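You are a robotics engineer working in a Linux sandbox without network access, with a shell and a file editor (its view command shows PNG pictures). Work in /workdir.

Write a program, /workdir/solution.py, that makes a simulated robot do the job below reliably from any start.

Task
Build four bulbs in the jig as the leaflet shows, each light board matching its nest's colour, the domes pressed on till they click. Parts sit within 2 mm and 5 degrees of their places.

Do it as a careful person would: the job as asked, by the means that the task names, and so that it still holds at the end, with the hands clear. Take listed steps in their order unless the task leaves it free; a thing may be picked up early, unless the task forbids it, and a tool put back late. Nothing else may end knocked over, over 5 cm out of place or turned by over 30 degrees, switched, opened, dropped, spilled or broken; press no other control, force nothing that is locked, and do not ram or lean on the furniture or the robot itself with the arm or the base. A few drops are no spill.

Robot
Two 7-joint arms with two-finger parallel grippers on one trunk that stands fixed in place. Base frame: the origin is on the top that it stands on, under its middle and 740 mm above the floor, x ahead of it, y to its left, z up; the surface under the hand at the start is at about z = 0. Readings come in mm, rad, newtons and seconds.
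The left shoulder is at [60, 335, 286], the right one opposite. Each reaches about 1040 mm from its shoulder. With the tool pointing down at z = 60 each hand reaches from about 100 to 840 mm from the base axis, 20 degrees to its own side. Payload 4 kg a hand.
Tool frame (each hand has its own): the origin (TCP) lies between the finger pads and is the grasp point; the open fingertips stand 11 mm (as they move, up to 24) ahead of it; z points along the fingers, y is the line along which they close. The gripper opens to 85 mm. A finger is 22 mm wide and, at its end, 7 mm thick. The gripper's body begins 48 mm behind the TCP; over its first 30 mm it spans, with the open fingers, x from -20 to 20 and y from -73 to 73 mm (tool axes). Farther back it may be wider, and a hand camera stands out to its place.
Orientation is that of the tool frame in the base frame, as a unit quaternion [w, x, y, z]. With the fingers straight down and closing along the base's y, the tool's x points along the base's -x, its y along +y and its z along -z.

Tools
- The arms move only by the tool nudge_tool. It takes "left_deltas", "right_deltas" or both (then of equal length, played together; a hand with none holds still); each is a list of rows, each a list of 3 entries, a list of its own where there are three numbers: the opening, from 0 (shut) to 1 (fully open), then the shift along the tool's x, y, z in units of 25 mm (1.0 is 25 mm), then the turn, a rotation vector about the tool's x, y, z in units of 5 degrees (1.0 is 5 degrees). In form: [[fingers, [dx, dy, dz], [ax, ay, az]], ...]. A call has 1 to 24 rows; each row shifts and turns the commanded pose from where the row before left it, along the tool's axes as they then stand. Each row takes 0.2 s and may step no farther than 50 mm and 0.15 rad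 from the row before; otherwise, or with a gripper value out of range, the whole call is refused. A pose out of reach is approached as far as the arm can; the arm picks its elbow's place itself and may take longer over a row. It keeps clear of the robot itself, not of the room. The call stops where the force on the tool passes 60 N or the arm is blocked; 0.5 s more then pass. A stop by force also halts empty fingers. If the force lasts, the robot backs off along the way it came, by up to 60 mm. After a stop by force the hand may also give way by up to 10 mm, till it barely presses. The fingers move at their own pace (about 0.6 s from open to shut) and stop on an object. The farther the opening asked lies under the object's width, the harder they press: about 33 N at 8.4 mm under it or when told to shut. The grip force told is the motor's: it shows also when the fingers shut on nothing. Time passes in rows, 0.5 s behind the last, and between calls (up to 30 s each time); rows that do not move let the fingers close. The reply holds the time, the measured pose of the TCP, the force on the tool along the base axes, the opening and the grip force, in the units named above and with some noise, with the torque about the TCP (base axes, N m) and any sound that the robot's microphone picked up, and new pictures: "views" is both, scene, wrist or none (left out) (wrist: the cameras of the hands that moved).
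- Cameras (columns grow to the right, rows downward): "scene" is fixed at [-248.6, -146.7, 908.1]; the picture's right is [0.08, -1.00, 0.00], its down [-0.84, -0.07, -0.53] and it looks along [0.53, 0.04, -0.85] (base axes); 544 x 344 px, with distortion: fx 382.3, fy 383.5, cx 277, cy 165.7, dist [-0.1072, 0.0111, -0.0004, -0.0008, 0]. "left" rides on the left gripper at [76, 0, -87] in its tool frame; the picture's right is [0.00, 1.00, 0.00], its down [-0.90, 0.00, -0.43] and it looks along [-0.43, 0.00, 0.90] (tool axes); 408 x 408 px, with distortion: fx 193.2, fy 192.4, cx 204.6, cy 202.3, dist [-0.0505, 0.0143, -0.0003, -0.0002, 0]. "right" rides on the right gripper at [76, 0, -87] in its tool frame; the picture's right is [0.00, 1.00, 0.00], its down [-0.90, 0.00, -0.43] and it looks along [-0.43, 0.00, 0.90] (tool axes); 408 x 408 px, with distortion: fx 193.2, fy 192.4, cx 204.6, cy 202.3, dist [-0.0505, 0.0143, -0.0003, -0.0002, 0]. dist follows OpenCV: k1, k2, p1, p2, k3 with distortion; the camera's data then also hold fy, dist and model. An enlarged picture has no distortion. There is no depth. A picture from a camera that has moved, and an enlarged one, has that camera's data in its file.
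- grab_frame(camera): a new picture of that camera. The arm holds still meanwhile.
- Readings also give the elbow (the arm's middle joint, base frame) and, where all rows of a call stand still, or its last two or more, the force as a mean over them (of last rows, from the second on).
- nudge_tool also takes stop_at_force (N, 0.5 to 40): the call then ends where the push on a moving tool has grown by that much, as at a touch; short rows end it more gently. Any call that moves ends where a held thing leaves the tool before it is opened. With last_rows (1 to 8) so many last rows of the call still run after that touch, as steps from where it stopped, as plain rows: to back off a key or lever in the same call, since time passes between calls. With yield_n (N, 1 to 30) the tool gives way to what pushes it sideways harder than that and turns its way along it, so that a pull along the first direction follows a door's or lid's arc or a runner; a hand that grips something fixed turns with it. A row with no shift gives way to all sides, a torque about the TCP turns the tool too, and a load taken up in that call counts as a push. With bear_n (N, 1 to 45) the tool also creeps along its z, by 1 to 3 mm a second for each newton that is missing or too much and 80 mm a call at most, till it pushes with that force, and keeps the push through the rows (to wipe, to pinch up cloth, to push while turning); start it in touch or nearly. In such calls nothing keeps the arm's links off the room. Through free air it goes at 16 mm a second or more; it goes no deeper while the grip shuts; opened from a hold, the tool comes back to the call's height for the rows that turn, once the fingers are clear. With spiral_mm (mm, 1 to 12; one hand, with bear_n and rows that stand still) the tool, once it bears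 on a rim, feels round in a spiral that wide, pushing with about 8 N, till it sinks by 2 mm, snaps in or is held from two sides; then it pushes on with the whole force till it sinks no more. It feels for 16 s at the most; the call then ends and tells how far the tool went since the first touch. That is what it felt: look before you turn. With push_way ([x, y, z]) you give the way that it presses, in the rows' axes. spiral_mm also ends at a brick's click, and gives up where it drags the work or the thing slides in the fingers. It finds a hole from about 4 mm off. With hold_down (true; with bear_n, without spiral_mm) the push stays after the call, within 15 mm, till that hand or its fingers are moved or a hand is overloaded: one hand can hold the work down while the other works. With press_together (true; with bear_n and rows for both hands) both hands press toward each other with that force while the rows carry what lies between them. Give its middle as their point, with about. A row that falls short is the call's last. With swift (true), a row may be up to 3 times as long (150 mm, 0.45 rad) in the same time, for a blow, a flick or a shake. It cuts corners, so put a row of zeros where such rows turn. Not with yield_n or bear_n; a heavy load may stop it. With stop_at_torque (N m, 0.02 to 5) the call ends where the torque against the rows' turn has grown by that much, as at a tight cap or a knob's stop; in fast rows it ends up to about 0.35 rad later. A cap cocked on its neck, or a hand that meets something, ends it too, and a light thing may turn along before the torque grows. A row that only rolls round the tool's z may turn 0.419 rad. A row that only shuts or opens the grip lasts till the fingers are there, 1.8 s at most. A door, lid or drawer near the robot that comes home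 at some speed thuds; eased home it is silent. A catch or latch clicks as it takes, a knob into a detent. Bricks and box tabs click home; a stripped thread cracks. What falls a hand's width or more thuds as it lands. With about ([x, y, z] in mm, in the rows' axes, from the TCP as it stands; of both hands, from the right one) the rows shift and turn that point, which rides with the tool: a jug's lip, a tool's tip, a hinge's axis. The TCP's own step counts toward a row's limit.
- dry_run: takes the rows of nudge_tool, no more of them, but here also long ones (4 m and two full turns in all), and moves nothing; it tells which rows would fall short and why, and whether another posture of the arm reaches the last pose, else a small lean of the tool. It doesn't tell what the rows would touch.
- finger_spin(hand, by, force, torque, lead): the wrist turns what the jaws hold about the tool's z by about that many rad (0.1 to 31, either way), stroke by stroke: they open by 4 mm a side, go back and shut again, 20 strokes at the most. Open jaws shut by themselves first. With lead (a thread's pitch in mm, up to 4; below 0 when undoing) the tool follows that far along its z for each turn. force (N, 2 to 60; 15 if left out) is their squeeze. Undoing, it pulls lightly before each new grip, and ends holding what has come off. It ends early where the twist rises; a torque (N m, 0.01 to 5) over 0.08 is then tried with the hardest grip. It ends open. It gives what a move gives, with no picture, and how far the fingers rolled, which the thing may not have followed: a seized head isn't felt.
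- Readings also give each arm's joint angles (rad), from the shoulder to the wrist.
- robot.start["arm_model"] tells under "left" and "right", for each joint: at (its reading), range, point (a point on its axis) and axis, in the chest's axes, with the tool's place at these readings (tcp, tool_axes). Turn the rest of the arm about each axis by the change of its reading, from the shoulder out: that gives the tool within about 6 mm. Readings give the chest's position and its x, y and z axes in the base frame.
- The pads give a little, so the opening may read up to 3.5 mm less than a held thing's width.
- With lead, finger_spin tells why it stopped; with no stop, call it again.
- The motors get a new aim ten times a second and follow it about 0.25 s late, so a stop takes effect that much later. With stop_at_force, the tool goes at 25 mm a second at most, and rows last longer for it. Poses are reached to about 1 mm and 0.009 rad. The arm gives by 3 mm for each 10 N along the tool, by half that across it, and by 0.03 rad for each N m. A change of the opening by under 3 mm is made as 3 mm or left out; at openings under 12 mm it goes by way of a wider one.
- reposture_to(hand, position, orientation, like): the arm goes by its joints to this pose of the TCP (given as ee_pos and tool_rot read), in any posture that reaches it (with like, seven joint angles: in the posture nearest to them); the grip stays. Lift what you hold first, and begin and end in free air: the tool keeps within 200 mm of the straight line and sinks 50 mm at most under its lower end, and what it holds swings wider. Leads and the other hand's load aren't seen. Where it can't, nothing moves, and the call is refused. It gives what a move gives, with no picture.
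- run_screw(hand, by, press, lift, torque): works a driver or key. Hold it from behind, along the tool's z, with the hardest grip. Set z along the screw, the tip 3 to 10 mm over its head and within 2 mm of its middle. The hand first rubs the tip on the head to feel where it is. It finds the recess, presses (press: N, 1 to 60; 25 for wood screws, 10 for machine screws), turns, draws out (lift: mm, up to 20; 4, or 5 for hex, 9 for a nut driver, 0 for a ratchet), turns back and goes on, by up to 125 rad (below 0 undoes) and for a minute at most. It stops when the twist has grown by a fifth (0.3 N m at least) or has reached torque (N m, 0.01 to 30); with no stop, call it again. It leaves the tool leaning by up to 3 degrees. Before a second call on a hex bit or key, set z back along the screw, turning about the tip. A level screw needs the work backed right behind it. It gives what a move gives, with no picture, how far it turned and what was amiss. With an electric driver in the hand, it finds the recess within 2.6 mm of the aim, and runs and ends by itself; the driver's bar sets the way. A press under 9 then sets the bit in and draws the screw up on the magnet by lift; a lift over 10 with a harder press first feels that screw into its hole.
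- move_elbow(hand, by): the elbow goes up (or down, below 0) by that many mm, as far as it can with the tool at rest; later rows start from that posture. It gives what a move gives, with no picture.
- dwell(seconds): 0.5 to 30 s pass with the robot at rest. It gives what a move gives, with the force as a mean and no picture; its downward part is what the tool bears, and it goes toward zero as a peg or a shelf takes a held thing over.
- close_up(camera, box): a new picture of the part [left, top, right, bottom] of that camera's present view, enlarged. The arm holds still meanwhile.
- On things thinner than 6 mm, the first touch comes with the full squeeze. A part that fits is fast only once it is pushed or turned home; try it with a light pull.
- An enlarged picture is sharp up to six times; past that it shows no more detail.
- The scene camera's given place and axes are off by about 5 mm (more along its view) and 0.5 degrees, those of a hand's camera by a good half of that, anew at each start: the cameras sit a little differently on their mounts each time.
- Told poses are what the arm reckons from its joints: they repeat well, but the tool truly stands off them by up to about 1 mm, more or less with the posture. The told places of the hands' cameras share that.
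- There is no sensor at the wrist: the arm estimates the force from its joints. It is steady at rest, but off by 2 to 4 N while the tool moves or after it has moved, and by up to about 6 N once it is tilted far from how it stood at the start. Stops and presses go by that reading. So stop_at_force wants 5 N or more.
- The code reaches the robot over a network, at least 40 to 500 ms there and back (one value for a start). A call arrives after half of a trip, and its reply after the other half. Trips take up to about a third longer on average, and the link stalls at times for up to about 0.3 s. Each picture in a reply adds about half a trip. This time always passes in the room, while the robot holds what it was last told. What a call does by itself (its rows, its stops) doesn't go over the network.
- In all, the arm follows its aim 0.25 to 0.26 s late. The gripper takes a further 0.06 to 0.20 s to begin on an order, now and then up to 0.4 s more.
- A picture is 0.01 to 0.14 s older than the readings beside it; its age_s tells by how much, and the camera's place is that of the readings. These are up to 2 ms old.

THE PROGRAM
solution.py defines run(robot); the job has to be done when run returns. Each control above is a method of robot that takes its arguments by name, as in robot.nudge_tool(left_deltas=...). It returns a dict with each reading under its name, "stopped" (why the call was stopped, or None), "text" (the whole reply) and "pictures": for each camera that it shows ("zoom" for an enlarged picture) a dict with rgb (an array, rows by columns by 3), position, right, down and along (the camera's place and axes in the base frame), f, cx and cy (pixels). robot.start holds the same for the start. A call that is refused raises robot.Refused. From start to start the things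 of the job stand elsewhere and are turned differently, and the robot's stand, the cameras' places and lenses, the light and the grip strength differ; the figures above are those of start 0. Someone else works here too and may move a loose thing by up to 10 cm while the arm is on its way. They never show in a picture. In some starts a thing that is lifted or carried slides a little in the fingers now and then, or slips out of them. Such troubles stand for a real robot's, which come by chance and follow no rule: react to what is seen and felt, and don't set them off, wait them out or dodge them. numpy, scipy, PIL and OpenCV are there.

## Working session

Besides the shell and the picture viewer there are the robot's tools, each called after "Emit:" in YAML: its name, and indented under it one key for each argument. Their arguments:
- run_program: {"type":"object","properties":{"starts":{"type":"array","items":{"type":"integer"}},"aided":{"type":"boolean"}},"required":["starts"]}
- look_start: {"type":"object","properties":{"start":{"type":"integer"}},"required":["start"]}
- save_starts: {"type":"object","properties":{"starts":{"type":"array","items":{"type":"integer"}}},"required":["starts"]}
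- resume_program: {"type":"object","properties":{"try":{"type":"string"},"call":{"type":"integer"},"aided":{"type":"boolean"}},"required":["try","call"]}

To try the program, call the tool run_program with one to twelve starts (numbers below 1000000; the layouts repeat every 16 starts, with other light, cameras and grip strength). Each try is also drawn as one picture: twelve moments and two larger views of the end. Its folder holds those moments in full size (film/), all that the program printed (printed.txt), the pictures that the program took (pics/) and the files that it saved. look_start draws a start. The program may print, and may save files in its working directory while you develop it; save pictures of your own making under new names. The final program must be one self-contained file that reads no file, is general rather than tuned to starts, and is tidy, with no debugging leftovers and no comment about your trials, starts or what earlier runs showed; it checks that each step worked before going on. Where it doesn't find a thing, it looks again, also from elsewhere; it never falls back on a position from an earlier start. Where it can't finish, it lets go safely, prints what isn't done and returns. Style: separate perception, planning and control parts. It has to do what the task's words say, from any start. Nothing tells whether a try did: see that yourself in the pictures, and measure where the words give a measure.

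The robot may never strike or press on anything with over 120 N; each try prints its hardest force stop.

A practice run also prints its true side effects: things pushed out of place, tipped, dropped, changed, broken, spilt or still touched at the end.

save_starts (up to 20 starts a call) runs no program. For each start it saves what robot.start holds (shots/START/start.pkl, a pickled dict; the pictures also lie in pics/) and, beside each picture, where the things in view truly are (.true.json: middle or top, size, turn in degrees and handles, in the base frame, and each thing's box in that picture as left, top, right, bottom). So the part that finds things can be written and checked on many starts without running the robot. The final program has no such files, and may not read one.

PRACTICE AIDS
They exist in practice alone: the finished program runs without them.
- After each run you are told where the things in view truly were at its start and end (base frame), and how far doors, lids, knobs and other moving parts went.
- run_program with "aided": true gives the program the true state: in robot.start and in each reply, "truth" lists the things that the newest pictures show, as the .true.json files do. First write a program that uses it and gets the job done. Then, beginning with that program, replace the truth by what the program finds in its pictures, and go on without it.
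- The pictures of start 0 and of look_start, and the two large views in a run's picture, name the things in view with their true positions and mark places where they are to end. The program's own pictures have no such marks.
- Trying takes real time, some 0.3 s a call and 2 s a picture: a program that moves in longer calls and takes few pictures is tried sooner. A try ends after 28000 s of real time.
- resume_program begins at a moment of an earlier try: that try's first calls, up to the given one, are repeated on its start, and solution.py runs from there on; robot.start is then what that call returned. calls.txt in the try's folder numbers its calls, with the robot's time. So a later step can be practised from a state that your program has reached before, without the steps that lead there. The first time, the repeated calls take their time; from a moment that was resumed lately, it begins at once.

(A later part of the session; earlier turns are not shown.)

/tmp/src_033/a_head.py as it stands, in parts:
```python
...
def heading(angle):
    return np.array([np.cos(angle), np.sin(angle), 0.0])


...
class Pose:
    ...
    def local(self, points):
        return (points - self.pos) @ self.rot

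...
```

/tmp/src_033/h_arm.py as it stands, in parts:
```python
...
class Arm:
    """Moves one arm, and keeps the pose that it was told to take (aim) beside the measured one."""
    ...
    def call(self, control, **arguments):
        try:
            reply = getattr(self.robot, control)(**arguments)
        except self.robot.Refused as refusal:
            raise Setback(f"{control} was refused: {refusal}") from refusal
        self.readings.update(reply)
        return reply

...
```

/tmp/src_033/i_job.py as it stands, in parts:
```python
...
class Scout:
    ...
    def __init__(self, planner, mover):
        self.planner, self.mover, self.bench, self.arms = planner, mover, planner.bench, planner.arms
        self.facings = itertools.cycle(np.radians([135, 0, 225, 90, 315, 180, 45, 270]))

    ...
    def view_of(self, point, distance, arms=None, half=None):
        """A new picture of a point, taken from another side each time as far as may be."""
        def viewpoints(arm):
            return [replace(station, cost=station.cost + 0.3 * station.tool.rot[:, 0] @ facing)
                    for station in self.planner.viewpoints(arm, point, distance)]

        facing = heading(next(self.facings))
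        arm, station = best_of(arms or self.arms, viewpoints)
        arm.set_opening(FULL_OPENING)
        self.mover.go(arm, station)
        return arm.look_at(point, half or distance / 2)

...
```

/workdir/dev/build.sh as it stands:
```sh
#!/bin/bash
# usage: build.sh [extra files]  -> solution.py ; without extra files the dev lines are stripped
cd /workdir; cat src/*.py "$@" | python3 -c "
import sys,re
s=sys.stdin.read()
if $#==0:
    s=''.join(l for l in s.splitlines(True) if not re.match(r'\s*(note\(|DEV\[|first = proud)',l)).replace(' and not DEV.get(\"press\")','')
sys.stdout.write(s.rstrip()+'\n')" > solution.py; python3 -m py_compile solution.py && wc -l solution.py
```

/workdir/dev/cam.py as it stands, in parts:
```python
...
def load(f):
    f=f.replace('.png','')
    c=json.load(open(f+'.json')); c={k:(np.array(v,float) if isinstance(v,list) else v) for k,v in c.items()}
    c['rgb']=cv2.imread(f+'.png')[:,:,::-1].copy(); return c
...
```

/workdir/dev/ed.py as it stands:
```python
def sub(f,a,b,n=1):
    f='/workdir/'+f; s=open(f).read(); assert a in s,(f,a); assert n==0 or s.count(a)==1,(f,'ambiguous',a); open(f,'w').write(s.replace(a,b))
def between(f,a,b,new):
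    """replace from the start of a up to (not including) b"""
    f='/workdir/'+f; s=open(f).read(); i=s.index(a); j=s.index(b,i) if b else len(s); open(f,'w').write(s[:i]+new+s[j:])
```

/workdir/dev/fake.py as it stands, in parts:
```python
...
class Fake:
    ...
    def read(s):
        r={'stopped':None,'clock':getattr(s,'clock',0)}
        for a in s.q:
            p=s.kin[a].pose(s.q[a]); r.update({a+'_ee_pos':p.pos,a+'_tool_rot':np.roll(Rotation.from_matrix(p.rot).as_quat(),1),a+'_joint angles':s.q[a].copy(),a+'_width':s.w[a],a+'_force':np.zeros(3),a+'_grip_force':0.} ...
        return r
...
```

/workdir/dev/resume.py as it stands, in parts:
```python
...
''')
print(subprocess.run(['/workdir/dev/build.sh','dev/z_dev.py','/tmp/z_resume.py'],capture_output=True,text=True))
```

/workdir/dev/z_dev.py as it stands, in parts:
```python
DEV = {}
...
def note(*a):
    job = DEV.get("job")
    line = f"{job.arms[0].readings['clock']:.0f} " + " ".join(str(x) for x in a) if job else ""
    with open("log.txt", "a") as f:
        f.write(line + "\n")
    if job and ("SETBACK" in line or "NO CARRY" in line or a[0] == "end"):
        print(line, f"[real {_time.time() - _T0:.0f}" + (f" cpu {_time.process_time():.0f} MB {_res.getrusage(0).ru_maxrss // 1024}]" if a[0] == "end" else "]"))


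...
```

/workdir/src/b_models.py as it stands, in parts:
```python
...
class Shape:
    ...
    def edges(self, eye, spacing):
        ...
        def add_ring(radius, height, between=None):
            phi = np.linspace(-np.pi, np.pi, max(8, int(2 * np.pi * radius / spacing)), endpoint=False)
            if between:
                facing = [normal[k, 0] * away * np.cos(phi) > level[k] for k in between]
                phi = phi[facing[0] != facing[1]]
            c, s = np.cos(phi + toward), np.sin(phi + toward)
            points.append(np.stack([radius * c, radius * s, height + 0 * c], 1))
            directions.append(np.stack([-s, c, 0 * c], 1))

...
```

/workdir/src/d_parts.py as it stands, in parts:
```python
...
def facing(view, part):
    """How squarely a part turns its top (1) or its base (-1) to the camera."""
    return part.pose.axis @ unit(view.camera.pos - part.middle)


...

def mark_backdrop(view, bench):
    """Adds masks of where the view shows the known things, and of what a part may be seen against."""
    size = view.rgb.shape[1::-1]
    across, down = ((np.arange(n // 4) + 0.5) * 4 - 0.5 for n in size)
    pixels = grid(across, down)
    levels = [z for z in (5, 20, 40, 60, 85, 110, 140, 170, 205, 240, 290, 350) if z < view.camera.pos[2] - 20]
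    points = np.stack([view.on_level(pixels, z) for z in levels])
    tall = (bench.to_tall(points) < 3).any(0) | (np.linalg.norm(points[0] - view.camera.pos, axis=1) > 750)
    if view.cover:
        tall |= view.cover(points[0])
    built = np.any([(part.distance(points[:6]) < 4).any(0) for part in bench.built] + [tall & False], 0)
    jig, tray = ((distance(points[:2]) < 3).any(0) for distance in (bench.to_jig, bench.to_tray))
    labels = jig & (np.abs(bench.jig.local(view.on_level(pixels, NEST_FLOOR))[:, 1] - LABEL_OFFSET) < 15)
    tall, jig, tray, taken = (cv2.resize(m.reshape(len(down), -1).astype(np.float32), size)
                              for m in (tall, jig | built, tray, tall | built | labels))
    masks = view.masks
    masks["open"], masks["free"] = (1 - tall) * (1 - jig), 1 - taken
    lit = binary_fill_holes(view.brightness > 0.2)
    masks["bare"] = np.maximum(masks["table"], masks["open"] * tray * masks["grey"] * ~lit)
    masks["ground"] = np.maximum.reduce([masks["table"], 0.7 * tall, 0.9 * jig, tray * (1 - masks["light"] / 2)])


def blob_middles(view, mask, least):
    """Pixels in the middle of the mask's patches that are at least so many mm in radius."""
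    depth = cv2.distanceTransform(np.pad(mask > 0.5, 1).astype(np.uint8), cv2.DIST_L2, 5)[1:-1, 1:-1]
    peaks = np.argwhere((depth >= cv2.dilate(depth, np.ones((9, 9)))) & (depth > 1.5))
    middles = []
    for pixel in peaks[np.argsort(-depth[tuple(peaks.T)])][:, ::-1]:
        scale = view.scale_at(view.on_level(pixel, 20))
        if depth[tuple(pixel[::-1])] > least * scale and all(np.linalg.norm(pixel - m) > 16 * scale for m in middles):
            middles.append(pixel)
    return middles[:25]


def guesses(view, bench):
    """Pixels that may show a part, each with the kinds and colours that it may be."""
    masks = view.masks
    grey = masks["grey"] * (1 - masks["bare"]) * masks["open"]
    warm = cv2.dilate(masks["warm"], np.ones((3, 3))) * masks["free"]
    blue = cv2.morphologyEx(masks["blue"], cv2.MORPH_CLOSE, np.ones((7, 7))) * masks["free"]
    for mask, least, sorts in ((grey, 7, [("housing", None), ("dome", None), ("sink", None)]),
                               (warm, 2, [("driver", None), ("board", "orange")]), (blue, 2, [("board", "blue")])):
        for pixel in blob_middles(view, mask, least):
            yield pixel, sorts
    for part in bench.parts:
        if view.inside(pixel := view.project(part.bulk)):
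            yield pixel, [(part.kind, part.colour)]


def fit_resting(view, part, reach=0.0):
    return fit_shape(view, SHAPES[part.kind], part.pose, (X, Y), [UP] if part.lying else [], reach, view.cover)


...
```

```bash
cd /workdir && python3 - <<'E'
exec(open('dev/ed.py').read())
old=open('/tmp/src_033/d_parts.py').read()
a,b=old.index('def mark_backdrop'),old.index('def blob_middles'); between('src/d_parts.py','def mark_backdrop','def blob_middles',old[a:b])
a,b=old.index('def guesses'),old.index('def fit_resting'); between('src/d_parts.py','def guesses','def fit_resting',old[a:b])
sub('src/i_job.py','''0.3 * station.tool.rot[:, 0] @ facing)''','''0.3 * station.tool.rot[:, 0] @ side)''')
sub('src/i_job.py','''facing = heading(next(self.facings))''','''side = heading(next(self.sides))''')
sub('src/i_job.py','''self.facings = ''','''self.sides = ''')
sub('src/b_models.py','''                facing = [normal[k, 0] * away * np.cos(phi) > level[k] for k in between]
                phi = phi[facing[0] != facing[1]]''','''                in_front = [normal[k, 0] * away * np.cos(phi) > level[k] for k in between]
                phi = phi[in_front[0] != in_front[1]]''')
E
diff -r /tmp/src_033 src; cat src/f_kin.py
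```

```text
diff -r /tmp/src_033/b_models.py src/b_models.py
40,41c40,41
<                 facing = [normal[k, 0] * away * np.cos(phi) > level[k] for k in between]
<                 phi = phi[facing[0] != facing[1]]
---
>                 in_front = [normal[k, 0] * away * np.cos(phi) > level[k] for k in between]
>                 phi = phi[in_front[0] != in_front[1]]
244a245
>     glimpses: list = field(default_factory=list)
diff -r /tmp/src_033/d_parts.py src/d_parts.py
6c6
<           "bowl": ("grey", 0.95), "orange": ("orange", 0.7), "blue": ("blue", 0.4)}
---
>           "hollow": ("grey", 0.95), "orange": ("orange", 0.7), "blue": ("blue", 0.4)}
8c8
< LIKELY, SURE, SEARCH_SCALE = 0.27, 0.55, 1.3
---
> FAINT, LIKELY, SURE, SEARCH_SCALE = 0.17, 0.27, 0.55, 1.3
37a38,49
> def facing(view, part):
>     """How squarely a part turns its top (1) or its base (-1) to the camera."""
>     return part.pose.axis @ unit(view.camera.pos - part.middle)
> 
> 
> def paint_of(view, part):
>     """The mask that shows a part, and how much of the part it should cover; a hollow may lie in shade."""
>     if part.kind == "dome" and part.upside_down or part.kind == "housing" and part.lying and facing(view, part) > 0.5:
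>         return PAINTS["hollow"]
>     return PAINTS[part.colour or part.kind]
> 
> 
40,41c52
<     facing = part.pose.axis @ unit(view.camera.pos - part.middle)
<     if part.kind == "board" and abs(facing) > 0.3:
---
>     if part.kind == "board" and abs(facing(view, part)) > 0.3:
44c55
<         return max(0.3, dotted if facing > 0 else 1 - dotted)
---
>         return max(0.3, dotted if facing(view, part) > 0 else 1 - dotted)
60c71
<     mask, enough = PAINTS["bowl" if part.kind == "dome" and part.upside_down else part.colour or part.kind]
---
>     mask, enough = paint_of(view, part)
185c196,197
<         if part.score > LIKELY and all(overlap(view, part, other) < 0.5 for other in parts + bench.built):
---
>         least = FAINT if part.kind in bench.tumbled else LIKELY
>         if part.score > least and all(overlap(view, part, other) < 0.5 for other in parts + bench.built):
194a207,212
> def sighting_of(known, parts, within=20):
>     """The first of these sightings that is of the same sort as a known part, and near it."""
>     return next((part for part in parts if (part.kind, part.colour) == (known.kind, known.colour)
>                  and flat_distance(part.middle, known.middle) < within), None)
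> 
> 
196c214
<     """Brings the list of loose parts up to date with new views."""
---
>     """Brings the list of loose parts up to date with new views; a faint sighting counts once it is repeated."""
198a217,218
>     glimpses = [part for part in seen if part.score < LIKELY and not sighting_of(part, bench.glimpses + bench.parts, 8)]
>     bench.glimpses += glimpses
201c221,222
<         if not any(clash(part, other) for other in parts) and not any(shows_gone(view, part) for view in overviews):
---
>         refuted = any(clash(part, other) for other in parts) or any(shows_gone(view, part) for view in overviews)
>         if not refuted and part not in glimpses:
diff -r /tmp/src_033/e_close.py src/e_close.py
72,77d71
< def sighting_of(known, parts):
<     """The newest sighting of a part that was known, unless it has gone from there."""
<     return next((part for part in parts if (part.kind, part.colour) == (known.kind, known.colour)
<                  and flat_distance(part.middle, known.middle) < 20), None)
< 
< 
diff -r /tmp/src_033/i_job.py src/i_job.py
55c55
<         self.facings = itertools.cycle(np.radians([135, 0, 225, 90, 315, 180, 45, 270]))
---
>         self.sides = itertools.cycle(np.radians([135, 0, 225, 90, 315, 180, 45, 270]))
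124c124
<             return [replace(station, cost=station.cost + 0.3 * station.tool.rot[:, 0] @ facing)
---
>             return [replace(station, cost=station.cost + 0.3 * station.tool.rot[:, 0] @ side)
127c127
<         facing = heading(next(self.facings))
---
>         side = heading(next(self.sides))
# ======================================================================================
# Planning: kinematics and clearances
# ======================================================================================

WRIST_TO_TCP = 310.0
TUCKED = np.array([0, 0, 0, 0.7, 0, 1.85, 0])


class Kinematics:
    """One arm's joints, for many postures at a time."""

    def __init__(self, model, chest):
        self.axes = unit(np.array(model["axis"], float))
        self.points = np.array(model["point"], float) + chest
        self.at = np.array(model["at"], float)
        self.limits = np.array(model["range"], float)
        self.tool = Pose(np.array(model["tcp"], float) + chest, np.array(model["tool_axes"], float).T)
        self.skews = [np.cross(np.eye(3), axis) for axis in self.axes]
        self.sense = np.sign(self.axes[0, 2])

    def forward(self, joints):
        """TCP places, tool axes, and a point and the direction of each joint's axis."""
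        joints = np.atleast_2d(joints)
        rot, shift = np.tile(np.eye(3), (len(joints), 1, 1)), np.zeros((len(joints), 3))
        points, axes = np.empty((2, len(joints), 7, 3))
        for i, (skew, point) in enumerate(zip(self.skews, self.points)):
            points[:, i], axes[:, i] = rot @ point + shift, rot @ self.axes[i]
            angle = (joints[:, i] - self.at[i])[:, None, None]
            rot = rot @ (np.eye(3) + np.sin(angle) * skew + (1 - np.cos(angle)) * (skew @ skew))
            shift = points[:, i] - rot @ point
        return rot @ self.tool.pos + shift, rot @ self.tool.rot, points, axes

    def pose(self, joints):
        pos, rot, _, _ = self.forward(joints)
        return Pose(pos[0], Rotation.from_matrix(rot[0]).as_matrix())

    def step(self, joints, pos, rot, free=np.ones(7)):
        """The least joint motion toward the tool poses, as the arm itself makes it; and the miss."""
        now, axes_now, points, axes = self.forward(joints)
        jacobian = np.concatenate([np.cross(axes, now[:, None] - points) / 1000, axes], 2) * free[:, None]
        twist = Rotation.from_matrix(rot @ axes_now.transpose(0, 2, 1)).as_rotvec()
        error = np.concatenate([(pos - now) / 1000, twist], 1)
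        square = jacobian.transpose(0, 2, 1) @ jacobian + 1e-5 * np.eye(6)
        change = (jacobian @ np.linalg.solve(square, error[..., None]))[..., 0]
        change /= np.maximum(1, np.abs(change).max(1, keepdims=True) / 0.4)
        return joints + change, np.linalg.norm(error, axis=1)

    def solve(self, pos, rot, swivel):
        """Elbow-up postures that reach the poses with the third joint at swivel, and whose each one is."""
        reach = pos - WRIST_TO_TCP * rot[:, :, 2] - self.points[0]
        joints = np.tile([0, 0.5, 0, 1.7, 0, 0.94, 0], (len(pos), 1))
        joints[:, 0] = self.sense * bearing(reach.T)
        seed = self.forward(joints)[1]
        joints[:, 6] = self.sense * (bearing(rot[:, :, 1].T) - bearing(seed[:, :, 1].T))
        for i in range(15):
            joints[:, 2] = swivel * min(1, i / 7)
            joints, miss = self.step(joints, pos, rot, np.array([1, 1, 0, 1, 1, 1, 1.0]))
        flipped = joints * [1, 1, 1, 1, 1, -1, 1] + [0, 0, 0, 0, np.pi, 0, np.pi]
        joints, index = wrap(np.vstack([joints, flipped])), np.tile(np.arange(len(pos)), 2)
        fine = (miss[index] < 1e-3) & self.allows(joints) & (np.abs(joints[:, 4]) < 2.3)
        return joints[fine], index[fine]

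    def follow(self, joints, start, end, rot):
        """The postures after straight tool moves, and which of them stay within the joints' ranges."""
        fine = np.ones(len(joints), bool)
        for share in (0.2, 0.4, 0.6, 0.8, 1, 1, 1):
            joints, miss = self.step(joints, start + share * (end - start), rot)
            fine &= self.allows(joints)
        return joints, fine & (miss < 1e-3)

    def apart(self, first, second):
        """How far the joints' places lie apart in two postures; with the upper arm upright, their angles don't tell."""
        points = self.forward([first, second])[2]
        return np.linalg.norm(points[0] - points[1], axis=1).max()

    def within(self, joints, margin):
        return ((joints > self.limits[:, 0] + margin) & (joints < self.limits[:, 1] - margin)).all(1)

    def allows(self, joints):
        """Which postures are fit for tool moves: off the joints' stops, and neither elbow nor wrist straight."""
        margin = np.array([0.1, 0.1, 0.1, 0.05, 0.1, 0.08, 0.12])
        return self.within(joints, margin) & (joints[:, 3] > 0.35) & (np.abs(joints[:, 5]) > 0.2)

    def links(self, joints):
        """Spheres (x, y, z, radius) round the upper arm and the forearm."""
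        points = self.forward(joints)[2]
        shoulder, elbow, wrist = points[:, 1], points[:, 3], points[:, 5]
        chain = [(shoulder + s * (elbow - shoulder), r) for s, r in zip(np.linspace(0, 1, 8), UPPER_ARM_RADII)]
        chain += [(elbow + s * (wrist - elbow), 52) for s in np.linspace(0, 1, 7)[1:]]
        return np.stack([np.column_stack([p, np.full(len(p), r)]) for p, r in chain], 1)

    def spheres(self, joints):
        """Spheres round the whole arm in one posture."""
        hand = np.vstack([HAND_SPHERES, (0, -30, -20, 40), (0, 30, -20, 40)])
        return np.vstack([self.links(joints)[0], place_spheres(hand, *self.forward(joints)[:2])[0]])


UPPER_ARM_RADII = (62, 58, 52, 50, 50, 52, 58, 60)


def finger_spheres(opening):
    """Points and spheres (x, y, z, radius) that outline the fingers, in the tool frame."""
    half, tip = opening / 2, fingertip_reach(opening)
    finger = [(x, half + y, tip - back, 0) for x in (-11, 0, 11)
              for y, back in ((0, 0), (7, 0), (0, 12), (8, 12), (0, 24), (10, 24))]
    knuckle = np.array([half + 18, tip - 50])
    hinge = np.array([55, -66 - opening / 5])
    for x in (-6, 6):
        finger += [(x, half + 9, tip - 35, 9), (x, *knuckle, 13), (x, *(knuckle + hinge) / 2, 14), (x, *hinge, 16)]
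    finger = np.array(finger, float)
    return np.vstack([finger, finger * [1, -1, 1, 1]])


HAND_SPHERES = np.array(
    [(0, y, -69, 22) for y in (-22, 0, 22)] + [(0, 0, -112, 41), (0, 0, -148, 42)]
    + [(0, 0, z, 47) for z in (-185, -225, -265)] + [(81, 0, -94, 23), (52, 0, -110, 12), (-46, 0, -97, 25)]
    + [(58, y, -150, 21) for y in (-28, 0, 28)], float)


def part_spheres(part):
    """Points round a part's rims, as spheres without a radius."""
    points = part.pose.apply(rim_points(part.kind, 8))
    return np.column_stack([points, np.zeros(len(points))])


def place_spheres(spheres, pos, rot):
    centres = np.einsum("nij,sj->nsi", rot, spheres[:, :3]) + pos[:, None]
    return np.concatenate([centres, np.broadcast_to(spheres[:, 3:], centres.shape[:2] + (1,))], 2)


def gap_between(spheres, others):
    """For each posture, the least gap between two sets of spheres."""
    apart = np.linalg.norm(spheres[..., None, :3] - others[..., None, :, :3], axis=-1)
    return (apart - spheres[..., None, 3] - others[..., None, :, 3]).min((-1, -2))


class Room:
    """The room round one arm, as a share of the margins wanted: 0 is a touch, 1 is enough."""
    HAND_MARGIN, LINK_MARGIN = 20.0, 50.0

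    def __init__(self, bench, kinematics, other_arm, opening, spare=(), floor=None, load=None):
        """Without a floor the fingers may come close to things, as they have to in a grasp."""
        self.bench, self.kinematics, self.other_arm, self.floor = bench, kinematics, other_arm, floor
        self.things = [part for part in bench.parts + bench.built if part not in spare]
        self.fingers = finger_spheres(opening)
        if load:
            self.fingers = np.vstack([self.fingers, part_spheres(load)])

    def gap(self, spheres, floor):
        points = spheres[..., :3]
        gaps = np.minimum(self.bench.to_tall(points), points[..., 2] - floor)
        low = points[..., 2] - spheres[..., 3] < 140
        if low.any():
            near = points[low]
            things = [part.distance(near) for part in self.things
                      if to_box(part.middle, near.min(0), near.max(0)) < 110]
            gaps[low] = np.minimum.reduce([gaps[low], self.bench.to_jig(near), self.bench.to_tray(near)] + things)
        return (gaps - spheres[..., 3]).min(-1)

    def for_hand(self, pos, rot):
        fingers, hand = place_spheres(self.fingers, pos, rot), place_spheres(HAND_SPHERES, pos, rot)
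        if self.floor is None:
            return np.minimum(self.gap(fingers, -np.inf) / 8, self.gap(hand, 0.0) / self.HAND_MARGIN)
        return np.minimum(self.gap(fingers, self.floor), self.gap(hand, self.floor)) / self.HAND_MARGIN

    def for_links(self, joints):
        links = self.kinematics.links(joints)
        hand = place_spheres(HAND_SPHERES, *self.kinematics.forward(joints)[:2])
        return np.minimum.reduce([
            self.gap(links[:, 3:], self.floor or 0.0), gap_between(hand, links[:, :6]) + 25,
            gap_between(np.hstack([links[:, 3:], hand]), self.other_arm) - 15]) / self.LINK_MARGIN

    def for_arm(self, joints):
        return np.minimum(self.for_links(joints), self.for_hand(*self.kinematics.forward(joints)[:2]))
```

```bash
cd /workdir && cat > dev/z_slip.py <<'E'


_swing, _grasp = Arm.swing, Arm.grasp
_slip = {"n": -1, "armed": False}


def _counted_grasp(self, part):
    if "rng" not in _slip:
        _slip["rng"] = np.random.default_rng(int(abs(self.robot.start["left_ee_pos"][0] * 1e3 + self.robot.start["right_ee_pos"][1] * 1e6)))
        _slip["at"] = set(_slip["rng"].choice(22, 3, replace=False).tolist())
    _grasp(self, part)
    _slip["n"] += 1
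    _slip["armed"] = _slip["n"] in _slip["at"]


def _slippy_swing(self, joints, pose=None, splits=2):
    if self.load and splits == 2 and _slip["armed"]:
        _slip["armed"] = False
        u = _slip["rng"].uniform(0.05, 0.9)
        _swing(self, self.joints + u * (joints - self.joints), None, 1)
        row = lambda w: [w / 85, [0, 0, 0], [0, 0, 0]]
        held = self.held
        note("SETBACK INJECT", held.kind, held.middle, f"u {u:.2f} jig", DEV["job"].bench.jig.local(held.middle))
        self.call("nudge_tool", **{f"{self.side}_deltas": [row(self.load.hold.width + 6), row(self.load.hold.width + 6), row(self.opening)]})
        return _swing(self, joints, pose, 1)
    return _swing(self, joints, pose, splits)


Arm.swing, Arm.grasp = _slippy_swing, _counted_grasp
E
python3 - <<'E'
exec(open('/workdir/dev/ed.py').read())
sub('dev/z_dev.py','''    if job and ("SETBACK" in line or "NO CARRY" in line or a[0] == "end"):
        print(line,''','''    if job and ("CRASH" in line or a[0] == "end"):
        print(line, sum("SETBACK" in l for l in open("log.txt")), "setbacks",''')
E
dev/build.sh dev/z_dev.py dev/z_slip.py
```

```text
2423 solution.py
```

Emit:
run_program:
  starts: [140,141,142,143,144,145,146,147,148,149]
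  aided: true

```text
start 140: the program ran to its end; ended at 2018 s after 911 calls; force stops 0; side effects: none; picture: runs/034_start140/film.png
truly, at the start (base frame, mm): bulb housing middle [180.0, 52.0, 37.0], turned -47.0 degrees; lamp driver middle [271.0, 297.0, 20.0], turned -7.0 degrees; heat sink middle [399.0, -268.0, 7.0], turned -42.0 degrees; orange light board middle [385.0, -436.0, 7.0], turned 99.0 degrees; bulb housing middle [169.0, -115.0, 31.0], turned -143.0 degrees; lamp driver middle [111.0, 189.0, 20.0], turned 3.0 degrees; heat sink middle [523.0, -174.0, 7.0], turned 48.0 degrees; orange light board middle [653.0, -553.0, 7.0], turned -86.0 degrees; bulb housing middle [63.0, 121.0, 31.0], turned 117.0 degrees; lamp driver middle [97.0, -69.0, 20.0], turned -95.0 degrees; heat sink middle [233.0, -216.0, 7.0], turned -147.0 degrees; blue light board middle [750.0, -195.0, 7.0], turned 26.0 degrees; bulb housing middle [465.0, -91.0, 31.0], turned -149.0 degrees; lamp driver middle [409.0, -60.0, 20.0], turned 96.0 degrees; heat sink middle [311.0, -149.0, 7.0], turned -151.0 degrees; blue light board middle [669.0, -241.0, 7.0], turned -54.0 degrees
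truly, at the end (base frame, mm): bulb housing middle [324.0, -58.0, 41.0], turned -60.0 degrees; lamp driver middle [493.0, -227.0, 44.0], turned -6.0 degrees; heat sink middle [441.0, -176.0, 73.0], turned -44.0 degrees; orange light board middle [371.0, -111.0, 83.0], turned -176.0 degrees; bulb housing middle [494.0, -228.0, 41.0], turned 143.0 degrees; heat sink middle [494.0, -227.0, 73.0], turned 48.0 degrees; bulb housing middle [378.0, -114.0, 41.0], turned 27.0 degrees; heat sink middle [324.0, -58.0, 73.0], turned -82.0 degrees; bulb housing middle [439.0, -173.0, 41.0], turned -150.0 degrees; lamp driver middle [438.0, -173.0, 44.0], turned 79.0 degrees; heat sink middle [374.0, -112.0, 73.0], turned -153.0 degrees; blue light board middle [493.0, -228.0, 84.0], turned -24.0 degrees; bulb dome middle [379.0, -341.0, 22.0], turned -132.0 degrees; bulb dome middle [494.0, -228.0, 88.0], turned -79.0 degrees; bulb dome middle [443.0, -177.0, 88.0], turned 132.0 degrees; bulb dome middle [323.0, -59.0, 90.0], turned -60.0 degrees
2018 end [5, 4, 5, 5] 20 setbacks [real 2111 cpu 225 MB 361]
Not done: the dome of bulb 1 isn't home; bulb 2 lacks its dome.

start 141: the program ran to its end; ended at 1721 s after 704 calls; force stops 0; side effects: none; picture: runs/034_start141/film.png
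truly, at the start (base frame, mm): bulb housing middle [215.0, -305.0, 31.0], turned 127.0 degrees; lamp driver middle [105.0, 109.0, 20.0], turned 23.0 degrees; heat sink middle [386.0, -45.0, 7.0], turned 66.0 degrees; orange light board middle [750.0, -295.0, 7.0], turned 55.0 degrees; bulb housing middle [264.0, 6.0, 37.0], turned -12.0 degrees; lamp driver middle [392.0, 175.0, 20.0], turned -96.0 degrees; heat sink middle [534.0, -183.0, 7.0], turned -61.0 degrees; orange light board middle [670.0, -292.0, 7.0], turned -49.0 degrees; bulb housing middle [269.0, 104.0, 37.0], turned 134.0 degrees; lamp driver middle [303.0, -184.0, 20.0], turned -141.0 degrees; heat sink middle [569.0, -323.0, 7.0], turned -7.0 degrees; blue light board middle [369.0, -219.0, 7.0], turned 66.0 degrees; bulb housing middle [147.0, -169.0, 31.0], turned -51.0 degrees; lamp driver middle [218.0, -133.0, 20.0], turned -109.0 degrees; heat sink middle [327.0, -306.0, 7.0], turned -51.0 degrees; blue light board middle [687.0, -373.0, 7.0], turned 92.0 degrees
truly, at the end (base frame, mm): bulb housing middle [437.0, -171.0, 41.0], turned 157.0 degrees; lamp driver middle [324.0, -58.0, 44.0], turned 15.0 degrees; heat sink middle [381.0, -114.0, 73.0], turned 66.0 degrees; orange light board middle [750.0, -295.0, 7.0], turned 55.0 degrees; bulb housing middle [324.0, -58.0, 41.0], turned -12.0 degrees; lamp driver middle [437.0, -171.0, 44.0], turned -163.0 degrees; heat sink middle [558.0, -135.0, 20.0], turned -52.0 degrees; bulb housing middle [381.0, -115.0, 41.0], turned 144.0 degrees; lamp driver middle [381.0, -115.0, 44.0], turned -122.0 degrees; heat sink middle [493.0, -228.0, 73.0], turned 8.0 degrees; blue light board middle [437.0, -172.0, 84.0], turned 66.0 degrees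; bulb housing middle [493.0, -228.0, 41.0], turned -112.0 degrees; lamp driver middle [493.0, -228.0, 44.0], turned -50.0 degrees; heat sink middle [437.0, -172.0, 73.0], turned -5.0 degrees; blue light board middle [493.0, -228.0, 84.0], turned 136.0 degrees; bulb dome middle [437.0, -171.0, 88.0], turned -156.0 degrees
1720 end [2, 5, 5, 5] 11 setbacks [real 1733 cpu 281 MB 372]
Not done: bulb 1 lacks its sink, board, dome.

start 142: the program ran to its end; ended at 4047 s after 1372 calls; force stops 0; side effects: none; picture: runs/034_start142/film.png
truly, at the start (base frame, mm): bulb housing middle [397.0, -86.0, 19.0], turned -28.0 degrees; lamp driver middle [288.0, -195.0, 20.0], turned -152.0 degrees; heat sink middle [329.0, -479.0, 7.0], turned 69.0 degrees; orange light board middle [354.0, -334.0, 7.0], turned 113.0 degrees; bulb housing middle [217.0, -75.0, 31.0], turned -60.0 degrees; lamp driver middle [298.0, -43.0, 20.0], turned 6.0 degrees; heat sink middle [544.0, -366.0, 7.0], turned -88.0 degrees; orange light board middle [638.0, -320.0, 7.0], turned 57.0 degrees; bulb housing middle [288.0, 209.0, 31.0], turned 132.0 degrees; lamp driver middle [239.0, -164.0, 20.0], turned 149.0 degrees; heat sink middle [480.0, -181.0, 7.0], turned -149.0 degrees; blue light board middle [487.0, -451.0, 7.0], turned 144.0 degrees; bulb housing middle [59.0, -156.0, 31.0], turned 118.0 degrees; lamp driver middle [106.0, 173.0, 20.0], turned -34.0 degrees; heat sink middle [279.0, -267.0, 7.0], turned 45.0 degrees; blue light board middle [548.0, -264.0, 7.0], turned 148.0 degrees
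truly, at the end (base frame, mm): bulb housing middle [459.0, -263.0, 41.0], turned 171.0 degrees; lamp driver middle [409.0, -239.0, 20.0], turned -89.0 degrees; heat sink middle [289.0, -93.0, 73.0], turned -162.0 degrees; orange light board middle [346.0, -149.0, 84.0], turned 173.0 degrees; bulb housing middle [345.0, -150.0, 41.0], turned -76.0 degrees; lamp driver middle [345.0, -150.0, 44.0], turned -14.0 degrees; heat sink middle [345.0, -150.0, 73.0], turned -28.0 degrees; orange light board middle [288.0, -93.0, 84.0], turned 147.0 degrees; bulb housing middle [401.0, -207.0, 41.0], turned 42.0 degrees; lamp driver middle [288.0, -93.0, 44.0], turned 144.0 degrees; heat sink middle [480.0, -181.0, 7.0], turned -149.0 degrees; blue light board middle [402.0, -206.0, 84.0], turned 159.0 degrees; bulb housing middle [288.0, -94.0, 41.0], turned 116.0 degrees; lamp driver middle [401.0, -206.0, 44.0], turned -133.0 degrees; heat sink middle [401.0, -207.0, 73.0], turned 62.0 degrees; blue light board middle [548.0, -264.0, 7.0], turned 148.0 degrees
4046 end [5, 5, 5, 1] 28 setbacks [real 3160 cpu 632 MB 347]
Not done: bulb 4 lacks its driver, sink, board, dome.

start 143: the program ran to its end; ended at 1491 s after 625 calls; force stops 0; side effects: none; picture: runs/034_start143/film.png
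truly, at the start (base frame, mm): bulb housing middle [369.0, -38.0, 31.0], turned -103.0 degrees; lamp driver middle [162.0, -239.0, 20.0], turned -62.0 degrees; heat sink middle [212.0, -197.0, 7.0], turned 166.0 degrees; orange light board middle [688.0, -429.0, 7.0], turned -177.0 degrees; bulb housing middle [479.0, -122.0, 31.0], turned -78.0 degrees; lamp driver middle [98.0, -16.0, 20.0], turned -90.0 degrees; heat sink middle [275.0, -356.0, 7.0], turned 84.0 degrees; orange light board middle [672.0, -326.0, 7.0], turned 172.0 degrees; bulb housing middle [283.0, 219.0, 31.0], turned -23.0 degrees; lamp driver middle [124.0, -111.0, 20.0], turned 100.0 degrees; heat sink middle [547.0, -172.0, 7.0], turned 156.0 degrees; blue light board middle [299.0, -247.0, 7.0], turned 15.0 degrees; bulb housing middle [225.0, -84.0, 31.0], turned -44.0 degrees; lamp driver middle [360.0, -220.0, 20.0], turned -11.0 degrees; heat sink middle [541.0, -557.0, 7.0], turned 65.0 degrees; blue light board middle [851.0, -239.0, 7.0], turned -61.0 degrees
truly, at the end (base frame, mm): bulb housing middle [437.0, -171.0, 41.0], turned -165.0 degrees; orange light board middle [324.0, -58.0, 84.0], turned -131.0 degrees; bulb housing middle [381.0, -115.0, 41.0], turned -50.0 degrees; orange light board middle [381.0, -114.0, 84.0], turned -158.0 degrees; bulb housing middle [493.0, -228.0, 41.0], turned -56.0 degrees; heat sink middle [381.0, -114.0, 73.0], turned 157.0 degrees; bulb housing middle [324.0, -58.0, 41.0], turned -44.0 degrees; lamp driver middle [493.0, -228.0, 44.0], turned 122.0 degrees; blue light board middle [493.0, -227.0, 84.0], turned -91.0 degrees; bulb dome middle [493.0, -228.0, 88.0], turned 61.0 degrees; bulb dome middle [437.0, -171.0, 88.0],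 turned 36.0 degrees; bulb dome middle [324.0, -58.0, 88.0], turned -45.0 degrees; bulb dome middle [381.0, -115.0, 88.0], turned -111.0 degrees
1491 end [5, 5, 5, 5] 16 setbacks [real 1671 cpu 296 MB 323]
Four bulbs are built.

start 144: the program ran to its end; ended at 1333 s after 601 calls; force stops 0; side effects: none; picture: runs/034_start144/film.png
truly, at the start (base frame, mm): bulb housing middle [363.0, 26.0, 19.0], turned -38.0 degrees; lamp driver middle [145.0, -168.0, 20.0], turned -166.0 degrees; heat sink middle [207.0, -242.0, 7.0], turned 104.0 degrees; orange light board middle [543.0, -331.0, 7.0], turned 112.0 degrees; bulb housing middle [243.0, -34.0, 31.0], turned 42.0 degrees; lamp driver middle [84.0, -119.0, 20.0], turned 6.0 degrees; heat sink middle [275.0, -285.0, 7.0], turned -92.0 degrees; orange light board middle [591.0, -409.0, 7.0], turned -157.0 degrees; bulb housing middle [73.0, 154.0, 31.0], turned 31.0 degrees; lamp driver middle [209.0, -81.0, 20.0], turned 100.0 degrees; heat sink middle [386.0, -325.0, 7.0], turned -152.0 degrees; blue light board middle [304.0, -454.0, 7.0], turned -91.0 degrees; bulb housing middle [312.0, 179.0, 31.0], turned -57.0 degrees; lamp driver middle [333.0, 116.0, 20.0], turned 39.0 degrees; heat sink middle [552.0, -470.0, 7.0], turned -141.0 degrees; blue light board middle [442.0, -400.0, 7.0], turned -29.0 degrees
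truly, at the end (base frame, mm): bulb housing middle [493.0, -228.0, 41.0], turned 6.0 degrees; orange light board middle [324.0, -58.0, 84.0], turned 112.0 degrees; bulb housing middle [324.0, -58.0, 41.0], turned 27.0 degrees; bulb housing middle [380.0, -115.0, 41.0], turned -30.0 degrees; bulb housing middle [437.0, -171.0, 41.0], turned -72.0 degrees; lamp driver middle [437.0, -172.0, 44.0], turned 42.0 degrees; bulb dome middle [324.0, -58.0, 88.0], turned 155.0 degrees; bulb dome middle [493.0, -228.0, 88.0], turned 118.0 degrees; bulb dome middle [437.0, -171.0, 88.0], turned -162.0 degrees; bulb dome middle [380.0, -115.0, 88.0], turned -56.0 degrees
1333 end [5, 5, 5, 5] 15 setbacks [real 1399 cpu 202 MB 335]
Four bulbs are built.

start 145: the program ran to its end; ended at 1396 s after 580 calls; force stops 0; side effects: none; picture: runs/034_start145/film.png
truly, at the start (base frame, mm): bulb housing middle [138.0, -246.0, 31.0], turned -35.0 degrees; lamp driver middle [93.0, -203.0, 20.0], turned 90.0 degrees; heat sink middle [323.0, 182.0, 7.0], turned -110.0 degrees; orange light board middle [584.0, -226.0, 7.0], turned -175.0 degrees; bulb housing middle [427.0, -69.0, 19.0], turned -80.0 degrees; lamp driver middle [272.0, -179.0, 20.0], turned 123.0 degrees; heat sink middle [111.0, -26.0, 7.0], turned -63.0 degrees; orange light board middle [795.0, -320.0, 7.0], turned 109.0 degrees; bulb housing middle [158.0, 178.0, 18.0], turned -164.0 degrees; lamp driver middle [188.0, -109.0, 20.0], turned 53.0 degrees; heat sink middle [348.0, -198.0, 7.0], turned -29.0 degrees; blue light board middle [247.0, -344.0, 7.0], turned 178.0 degrees; bulb housing middle [376.0, 67.0, 31.0], turned -22.0 degrees; lamp driver middle [279.0,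 -252.0, 20.0], turned -165.0 degrees; heat sink middle [365.0, -367.0, 7.0], turned 22.0 degrees; blue light board middle [545.0, -174.0, 7.0], turned -135.0 degrees
truly, at the end (base frame, mm): bulb housing middle [324.0, -58.0, 41.0], turned -14.0 degrees; heat sink middle [437.0, -171.0, 73.0], turned 175.0 degrees; orange light board middle [381.0, -115.0, 84.0], turned -130.0 degrees; bulb housing middle [437.0, -171.0, 41.0], turned -16.0 degrees; lamp driver middle [380.0, -114.0, 44.0], turned 111.0 degrees; bulb housing middle [493.0, -228.0, 41.0], turned 90.0 degrees; lamp driver middle [324.0, -58.0, 44.0], turned 32.0 degrees; heat sink middle [381.0, -114.0, 73.0], turned -15.0 degrees; bulb housing middle [380.0, -115.0, 41.0], turned -22.0 degrees; lamp driver middle [437.0, -172.0, 44.0], turned -154.0 degrees; heat sink middle [493.0, -227.0, 73.0], turned 22.0 degrees; blue light board middle [493.0, -228.0, 84.0], turned -150.0 degrees; bulb dome middle [437.0, -171.0, 88.0], turned 88.0 degrees; bulb dome middle [380.0, -115.0, 88.0], turned 21.0 degrees; bulb dome middle [324.0, -58.0, 88.0], turned -83.0 degrees; bulb dome middle [493.0, -228.0, 88.0], turned 67.0 degrees
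1396 end [5, 5, 5, 5] 10 setbacks [real 1379 cpu 143 MB 339]
Four bulbs are built.

start 146: the program ran to its end; ended at 1120 s after 505 calls; force stops 0; side effects: none; picture: runs/034_start146/film.png
truly, at the start (base frame, mm): bulb housing middle [380.0, 261.0, 31.0], turned -56.0 degrees; lamp driver middle [246.0, -30.0, 20.0], turned 63.0 degrees; heat sink middle [201.0, -315.0, 7.0], turned -42.0 degrees; orange light board middle [676.0, -371.0, 7.0], turned -169.0 degrees; bulb housing middle [436.0, -88.0, 31.0], turned -114.0 degrees; lamp driver middle [73.0, -51.0, 20.0], turned 162.0 degrees; heat sink middle [245.0, -170.0, 7.0], turned -62.0 degrees; orange light board middle [394.0, -347.0, 7.0], turned -96.0 degrees; bulb housing middle [298.0, 6.0, 31.0], turned -23.0 degrees; lamp driver middle [286.0, -134.0, 20.0], turned -12.0 degrees; heat sink middle [128.0, -217.0, 7.0], turned -150.0 degrees; blue light board middle [738.0, -494.0, 7.0], turned 32.0 degrees; bulb housing middle [192.0, 263.0, 31.0], turned -101.0 degrees; lamp driver middle [497.0, -155.0, 20.0], turned 59.0 degrees; heat sink middle [295.0, -290.0, 7.0], turned -107.0 degrees; blue light board middle [651.0, -540.0, 7.0], turned -42.0 degrees
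truly, at the end (base frame, mm): bulb housing middle [494.0, -228.0, 41.0], turned -86.0 degrees; lamp driver middle [494.0, -228.0, 44.0], turned 6.0 degrees; bulb housing middle [437.0, -171.0, 41.0], turned 99.0 degrees; bulb housing middle [380.0, -115.0, 41.0], turned 160.0 degrees; lamp driver middle [381.0, -115.0, 44.0], turned -1.0 degrees; bulb housing middle [323.0, -58.0, 41.0], turned -115.0 degrees; lamp driver middle [437.0, -171.0, 44.0], turned 51.0 degrees; bulb dome middle [380.0, -115.0, 88.0], turned -154.0 degrees; bulb dome middle [494.0, -228.0, 88.0], turned 14.0 degrees; bulb dome middle [437.0, -171.0, 88.0], turned -152.0 degrees; bulb dome middle [323.0, -58.0, 88.0], turned 110.0 degrees
1120 end [5, 5, 5, 5] 8 setbacks [real 1212 cpu 167 MB 324]
Four bulbs are built.

start 147: the program ran to its end; ended at 1198 s after 530 calls; force stops 0; side effects: bulb housing0 on the floor; picture: runs/034_start147/film.png
truly, at the start (base frame, mm): bulb housing middle [314.0, 14.0, 31.0], turned 151.0 degrees; lamp driver middle [136.0, -94.0, 20.0], turned 119.0 degrees; heat sink middle [391.0, -331.0, 7.0], turned 141.0 degrees; orange light board middle [449.0, -109.0, 7.0], turned 155.0 degrees; bulb housing middle [105.0, 10.0, 31.0], turned -51.0 degrees; lamp driver middle [305.0, -203.0, 20.0], turned 164.0 degrees; heat sink middle [579.0, -268.0, 7.0], turned -26.0 degrees; orange light board middle [211.0, -276.0, 7.0], turned -73.0 degrees; bulb housing middle [225.0, -164.0, 31.0], turned 163.0 degrees; lamp driver middle [339.0, -247.0, 20.0], turned 170.0 degrees; heat sink middle [147.0, -231.0, 7.0], turned 165.0 degrees; blue light board middle [553.0, -351.0, 7.0], turned 148.0 degrees; bulb housing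 middle [32.0, 114.0, 31.0], turned -28.0 degrees; lamp driver middle [317.0, -140.0, 20.0], turned 78.0 degrees; heat sink middle [520.0, -300.0, 7.0], turned 57.0 degrees; blue light board middle [706.0, -452.0, 7.0], turned 53.0 degrees
truly, at the end (base frame, mm): bulb housing middle [-1110.0, -1708.0, -709.0], turned -163.0 degrees; heat sink middle [380.0, -114.0, 73.0], turned -159.0 degrees; orange light board middle [324.0, -58.0, 84.0], turned -174.0 degrees; bulb housing middle [380.0, -114.0, 41.0], turned -50.0 degrees; lamp driver middle [305.0, -203.0, 20.0], turned 164.0 degrees; heat sink middle [579.0, -268.0, 7.0], turned -26.0 degrees; bulb housing middle [324.0, -58.0, 41.0], turned 173.0 degrees; lamp driver middle [380.0, -115.0, 44.0], turned -178.0 degrees; blue light board middle [553.0, -351.0, 7.0], turned 148.0 degrees; lamp driver middle [324.0, -58.0, 44.0], turned 88.0 degrees; heat sink middle [438.0, -171.0, 73.0], turned 73.0 degrees; blue light board middle [438.0, -171.0, 84.0], turned 69.0 degrees; bulb dome middle [440.0, -523.0, 22.0], turned -150.0 degrees; bulb dome middle [380.0, -114.0, 88.0], turned -66.0 degrees; bulb dome middle [437.0, -171.0, 88.0], turned 142.0 degrees; bulb dome middle [324.0, -58.0, 88.0], turned -159.0 degrees
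1198 end [5, 5, 5, 0] 8 setbacks [real 1258 cpu 186 MB 356]
Not done: bulb 4 lacks its housing, driver, sink, board, dome.

start 148: the program ran to its end; ended at 980 s after 470 calls; force stops 0; side effects: none; picture: runs/034_start148/film.png
truly, at the start (base frame, mm): bulb housing middle [183.0, -193.0, 31.0], turned 147.0 degrees; lamp driver middle [78.0, -117.0, 20.0], turned -140.0 degrees; heat sink middle [270.0, -212.0, 7.0], turned 172.0 degrees; orange light board middle [610.0, -340.0, 7.0], turned 114.0 degrees; bulb housing middle [243.0, -19.0, 21.0], turned 30.0 degrees; lamp driver middle [120.0, 200.0, 20.0], turned -118.0 degrees; heat sink middle [213.0, -115.0, 7.0], turned -57.0 degrees; orange light board middle [548.0, -536.0, 7.0], turned 60.0 degrees; bulb housing middle [363.0, 197.0, 31.0], turned -76.0 degrees; lamp driver middle [159.0, -30.0, 20.0], turned 78.0 degrees; heat sink middle [316.0, -295.0, 7.0], turned 4.0 degrees; blue light board middle [685.0, -370.0, 7.0], turned 30.0 degrees; bulb housing middle [287.0, 274.0, 31.0], turned 158.0 degrees; lamp driver middle [338.0, -194.0, 20.0], turned -22.0 degrees; heat sink middle [525.0, -448.0, 7.0], turned 147.0 degrees; blue light board middle [730.0, -229.0, 7.0], turned -7.0 degrees
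truly, at the end (base frame, mm): bulb housing middle [324.0, -58.0, 41.0], turned 176.0 degrees; heat sink middle [381.0, -115.0, 73.0], turned 171.0 degrees; orange light board middle [324.0, -58.0, 84.0], turned 130.0 degrees; bulb housing middle [380.0, -115.0, 41.0], turned 30.0 degrees; heat sink middle [324.0, -58.0, 73.0], turned -102.0 degrees; bulb housing middle [437.0, -171.0, 41.0], turned -91.0 degrees; heat sink middle [437.0, -171.0, 73.0], turned 4.0 degrees; blue light board middle [494.0, -227.0, 84.0], turned 90.0 degrees; bulb housing middle [493.0, -228.0, 41.0], turned 113.0 degrees; lamp driver middle [493.0, -228.0, 44.0], turned -61.0 degrees; bulb dome middle [437.0, -171.0, 88.0], turned -161.0 degrees; bulb dome middle [380.0, -115.0, 88.0], turned -119.0 degrees; bulb dome middle [324.0, -58.0, 88.0], turned 40.0 degrees; bulb dome middle [493.0, -228.0, 88.0], turned -92.0 degrees
980 end [5, 5, 5, 5] 9 setbacks [real 1042 cpu 119 MB 311]
Four bulbs are built.

start 149: the program ran to its end; ended at 1218 s after 490 calls; force stops 0; side effects: none; picture: runs/034_start149/film.png
truly, at the start (base frame, mm): bulb housing middle [147.0, 89.0, 37.0], turned -43.0 degrees; lamp driver middle [208.0, -125.0, 20.0], turned -53.0 degrees; heat sink middle [316.0, -236.0, 7.0], turned -174.0 degrees; orange light board middle [535.0, -314.0, 7.0], turned -42.0 degrees; bulb housing middle [387.0, -37.0, 31.0], turned -83.0 degrees; lamp driver middle [388.0, -221.0, 20.0], turned -75.0 degrees; heat sink middle [157.0, -64.0, 7.0], turned -6.0 degrees; orange light board middle [581.0, -234.0, 7.0], turned -139.0 degrees; bulb housing middle [278.0, 154.0, 31.0], turned -55.0 degrees; lamp driver middle [116.0, 175.0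, 20.0], turned 30.0 degrees; heat sink middle [208.0, -224.0, 7.0], turned -11.0 degrees; blue light board middle [726.0, -217.0, 7.0], turned 148.0 degrees; bulb housing middle [317.0, 51.0, 31.0], turned 135.0 degrees; lamp driver middle [54.0, 54.0, 20.0], turned -146.0 degrees; heat sink middle [493.0, -430.0, 7.0], turned 109.0 degrees; blue light board middle [217.0, -343.0, 7.0], turned 109.0 degrees
truly, at the end (base frame, mm): bulb housing middle [324.0, -58.0, 41.0], turned -103.0 degrees; lamp driver middle [381.0, -115.0, 44.0], turned -60.0 degrees; bulb housing middle [494.0, -227.0, 41.0], turned 102.0 degrees; orange light board middle [324.0, -58.0, 84.0], turned -79.0 degrees; bulb housing middle [380.0, -115.0, 41.0], turned -94.0 degrees; bulb housing middle [437.0, -171.0, 41.0], turned 165.0 degrees; bulb dome middle [437.0, -171.0, 88.0], turned 98.0 degrees; bulb dome middle [494.0, -227.0, 88.0], turned 79.0 degrees; bulb dome middle [380.0, -115.0, 88.0], turned 42.0 degrees; bulb dome middle [324.0, -58.0, 88.0], turned -12.0 degrees
1218 end [5, 5, 5, 5] 9 setbacks [real 1238 cpu 167 MB 325]
Four bulbs are built.
```

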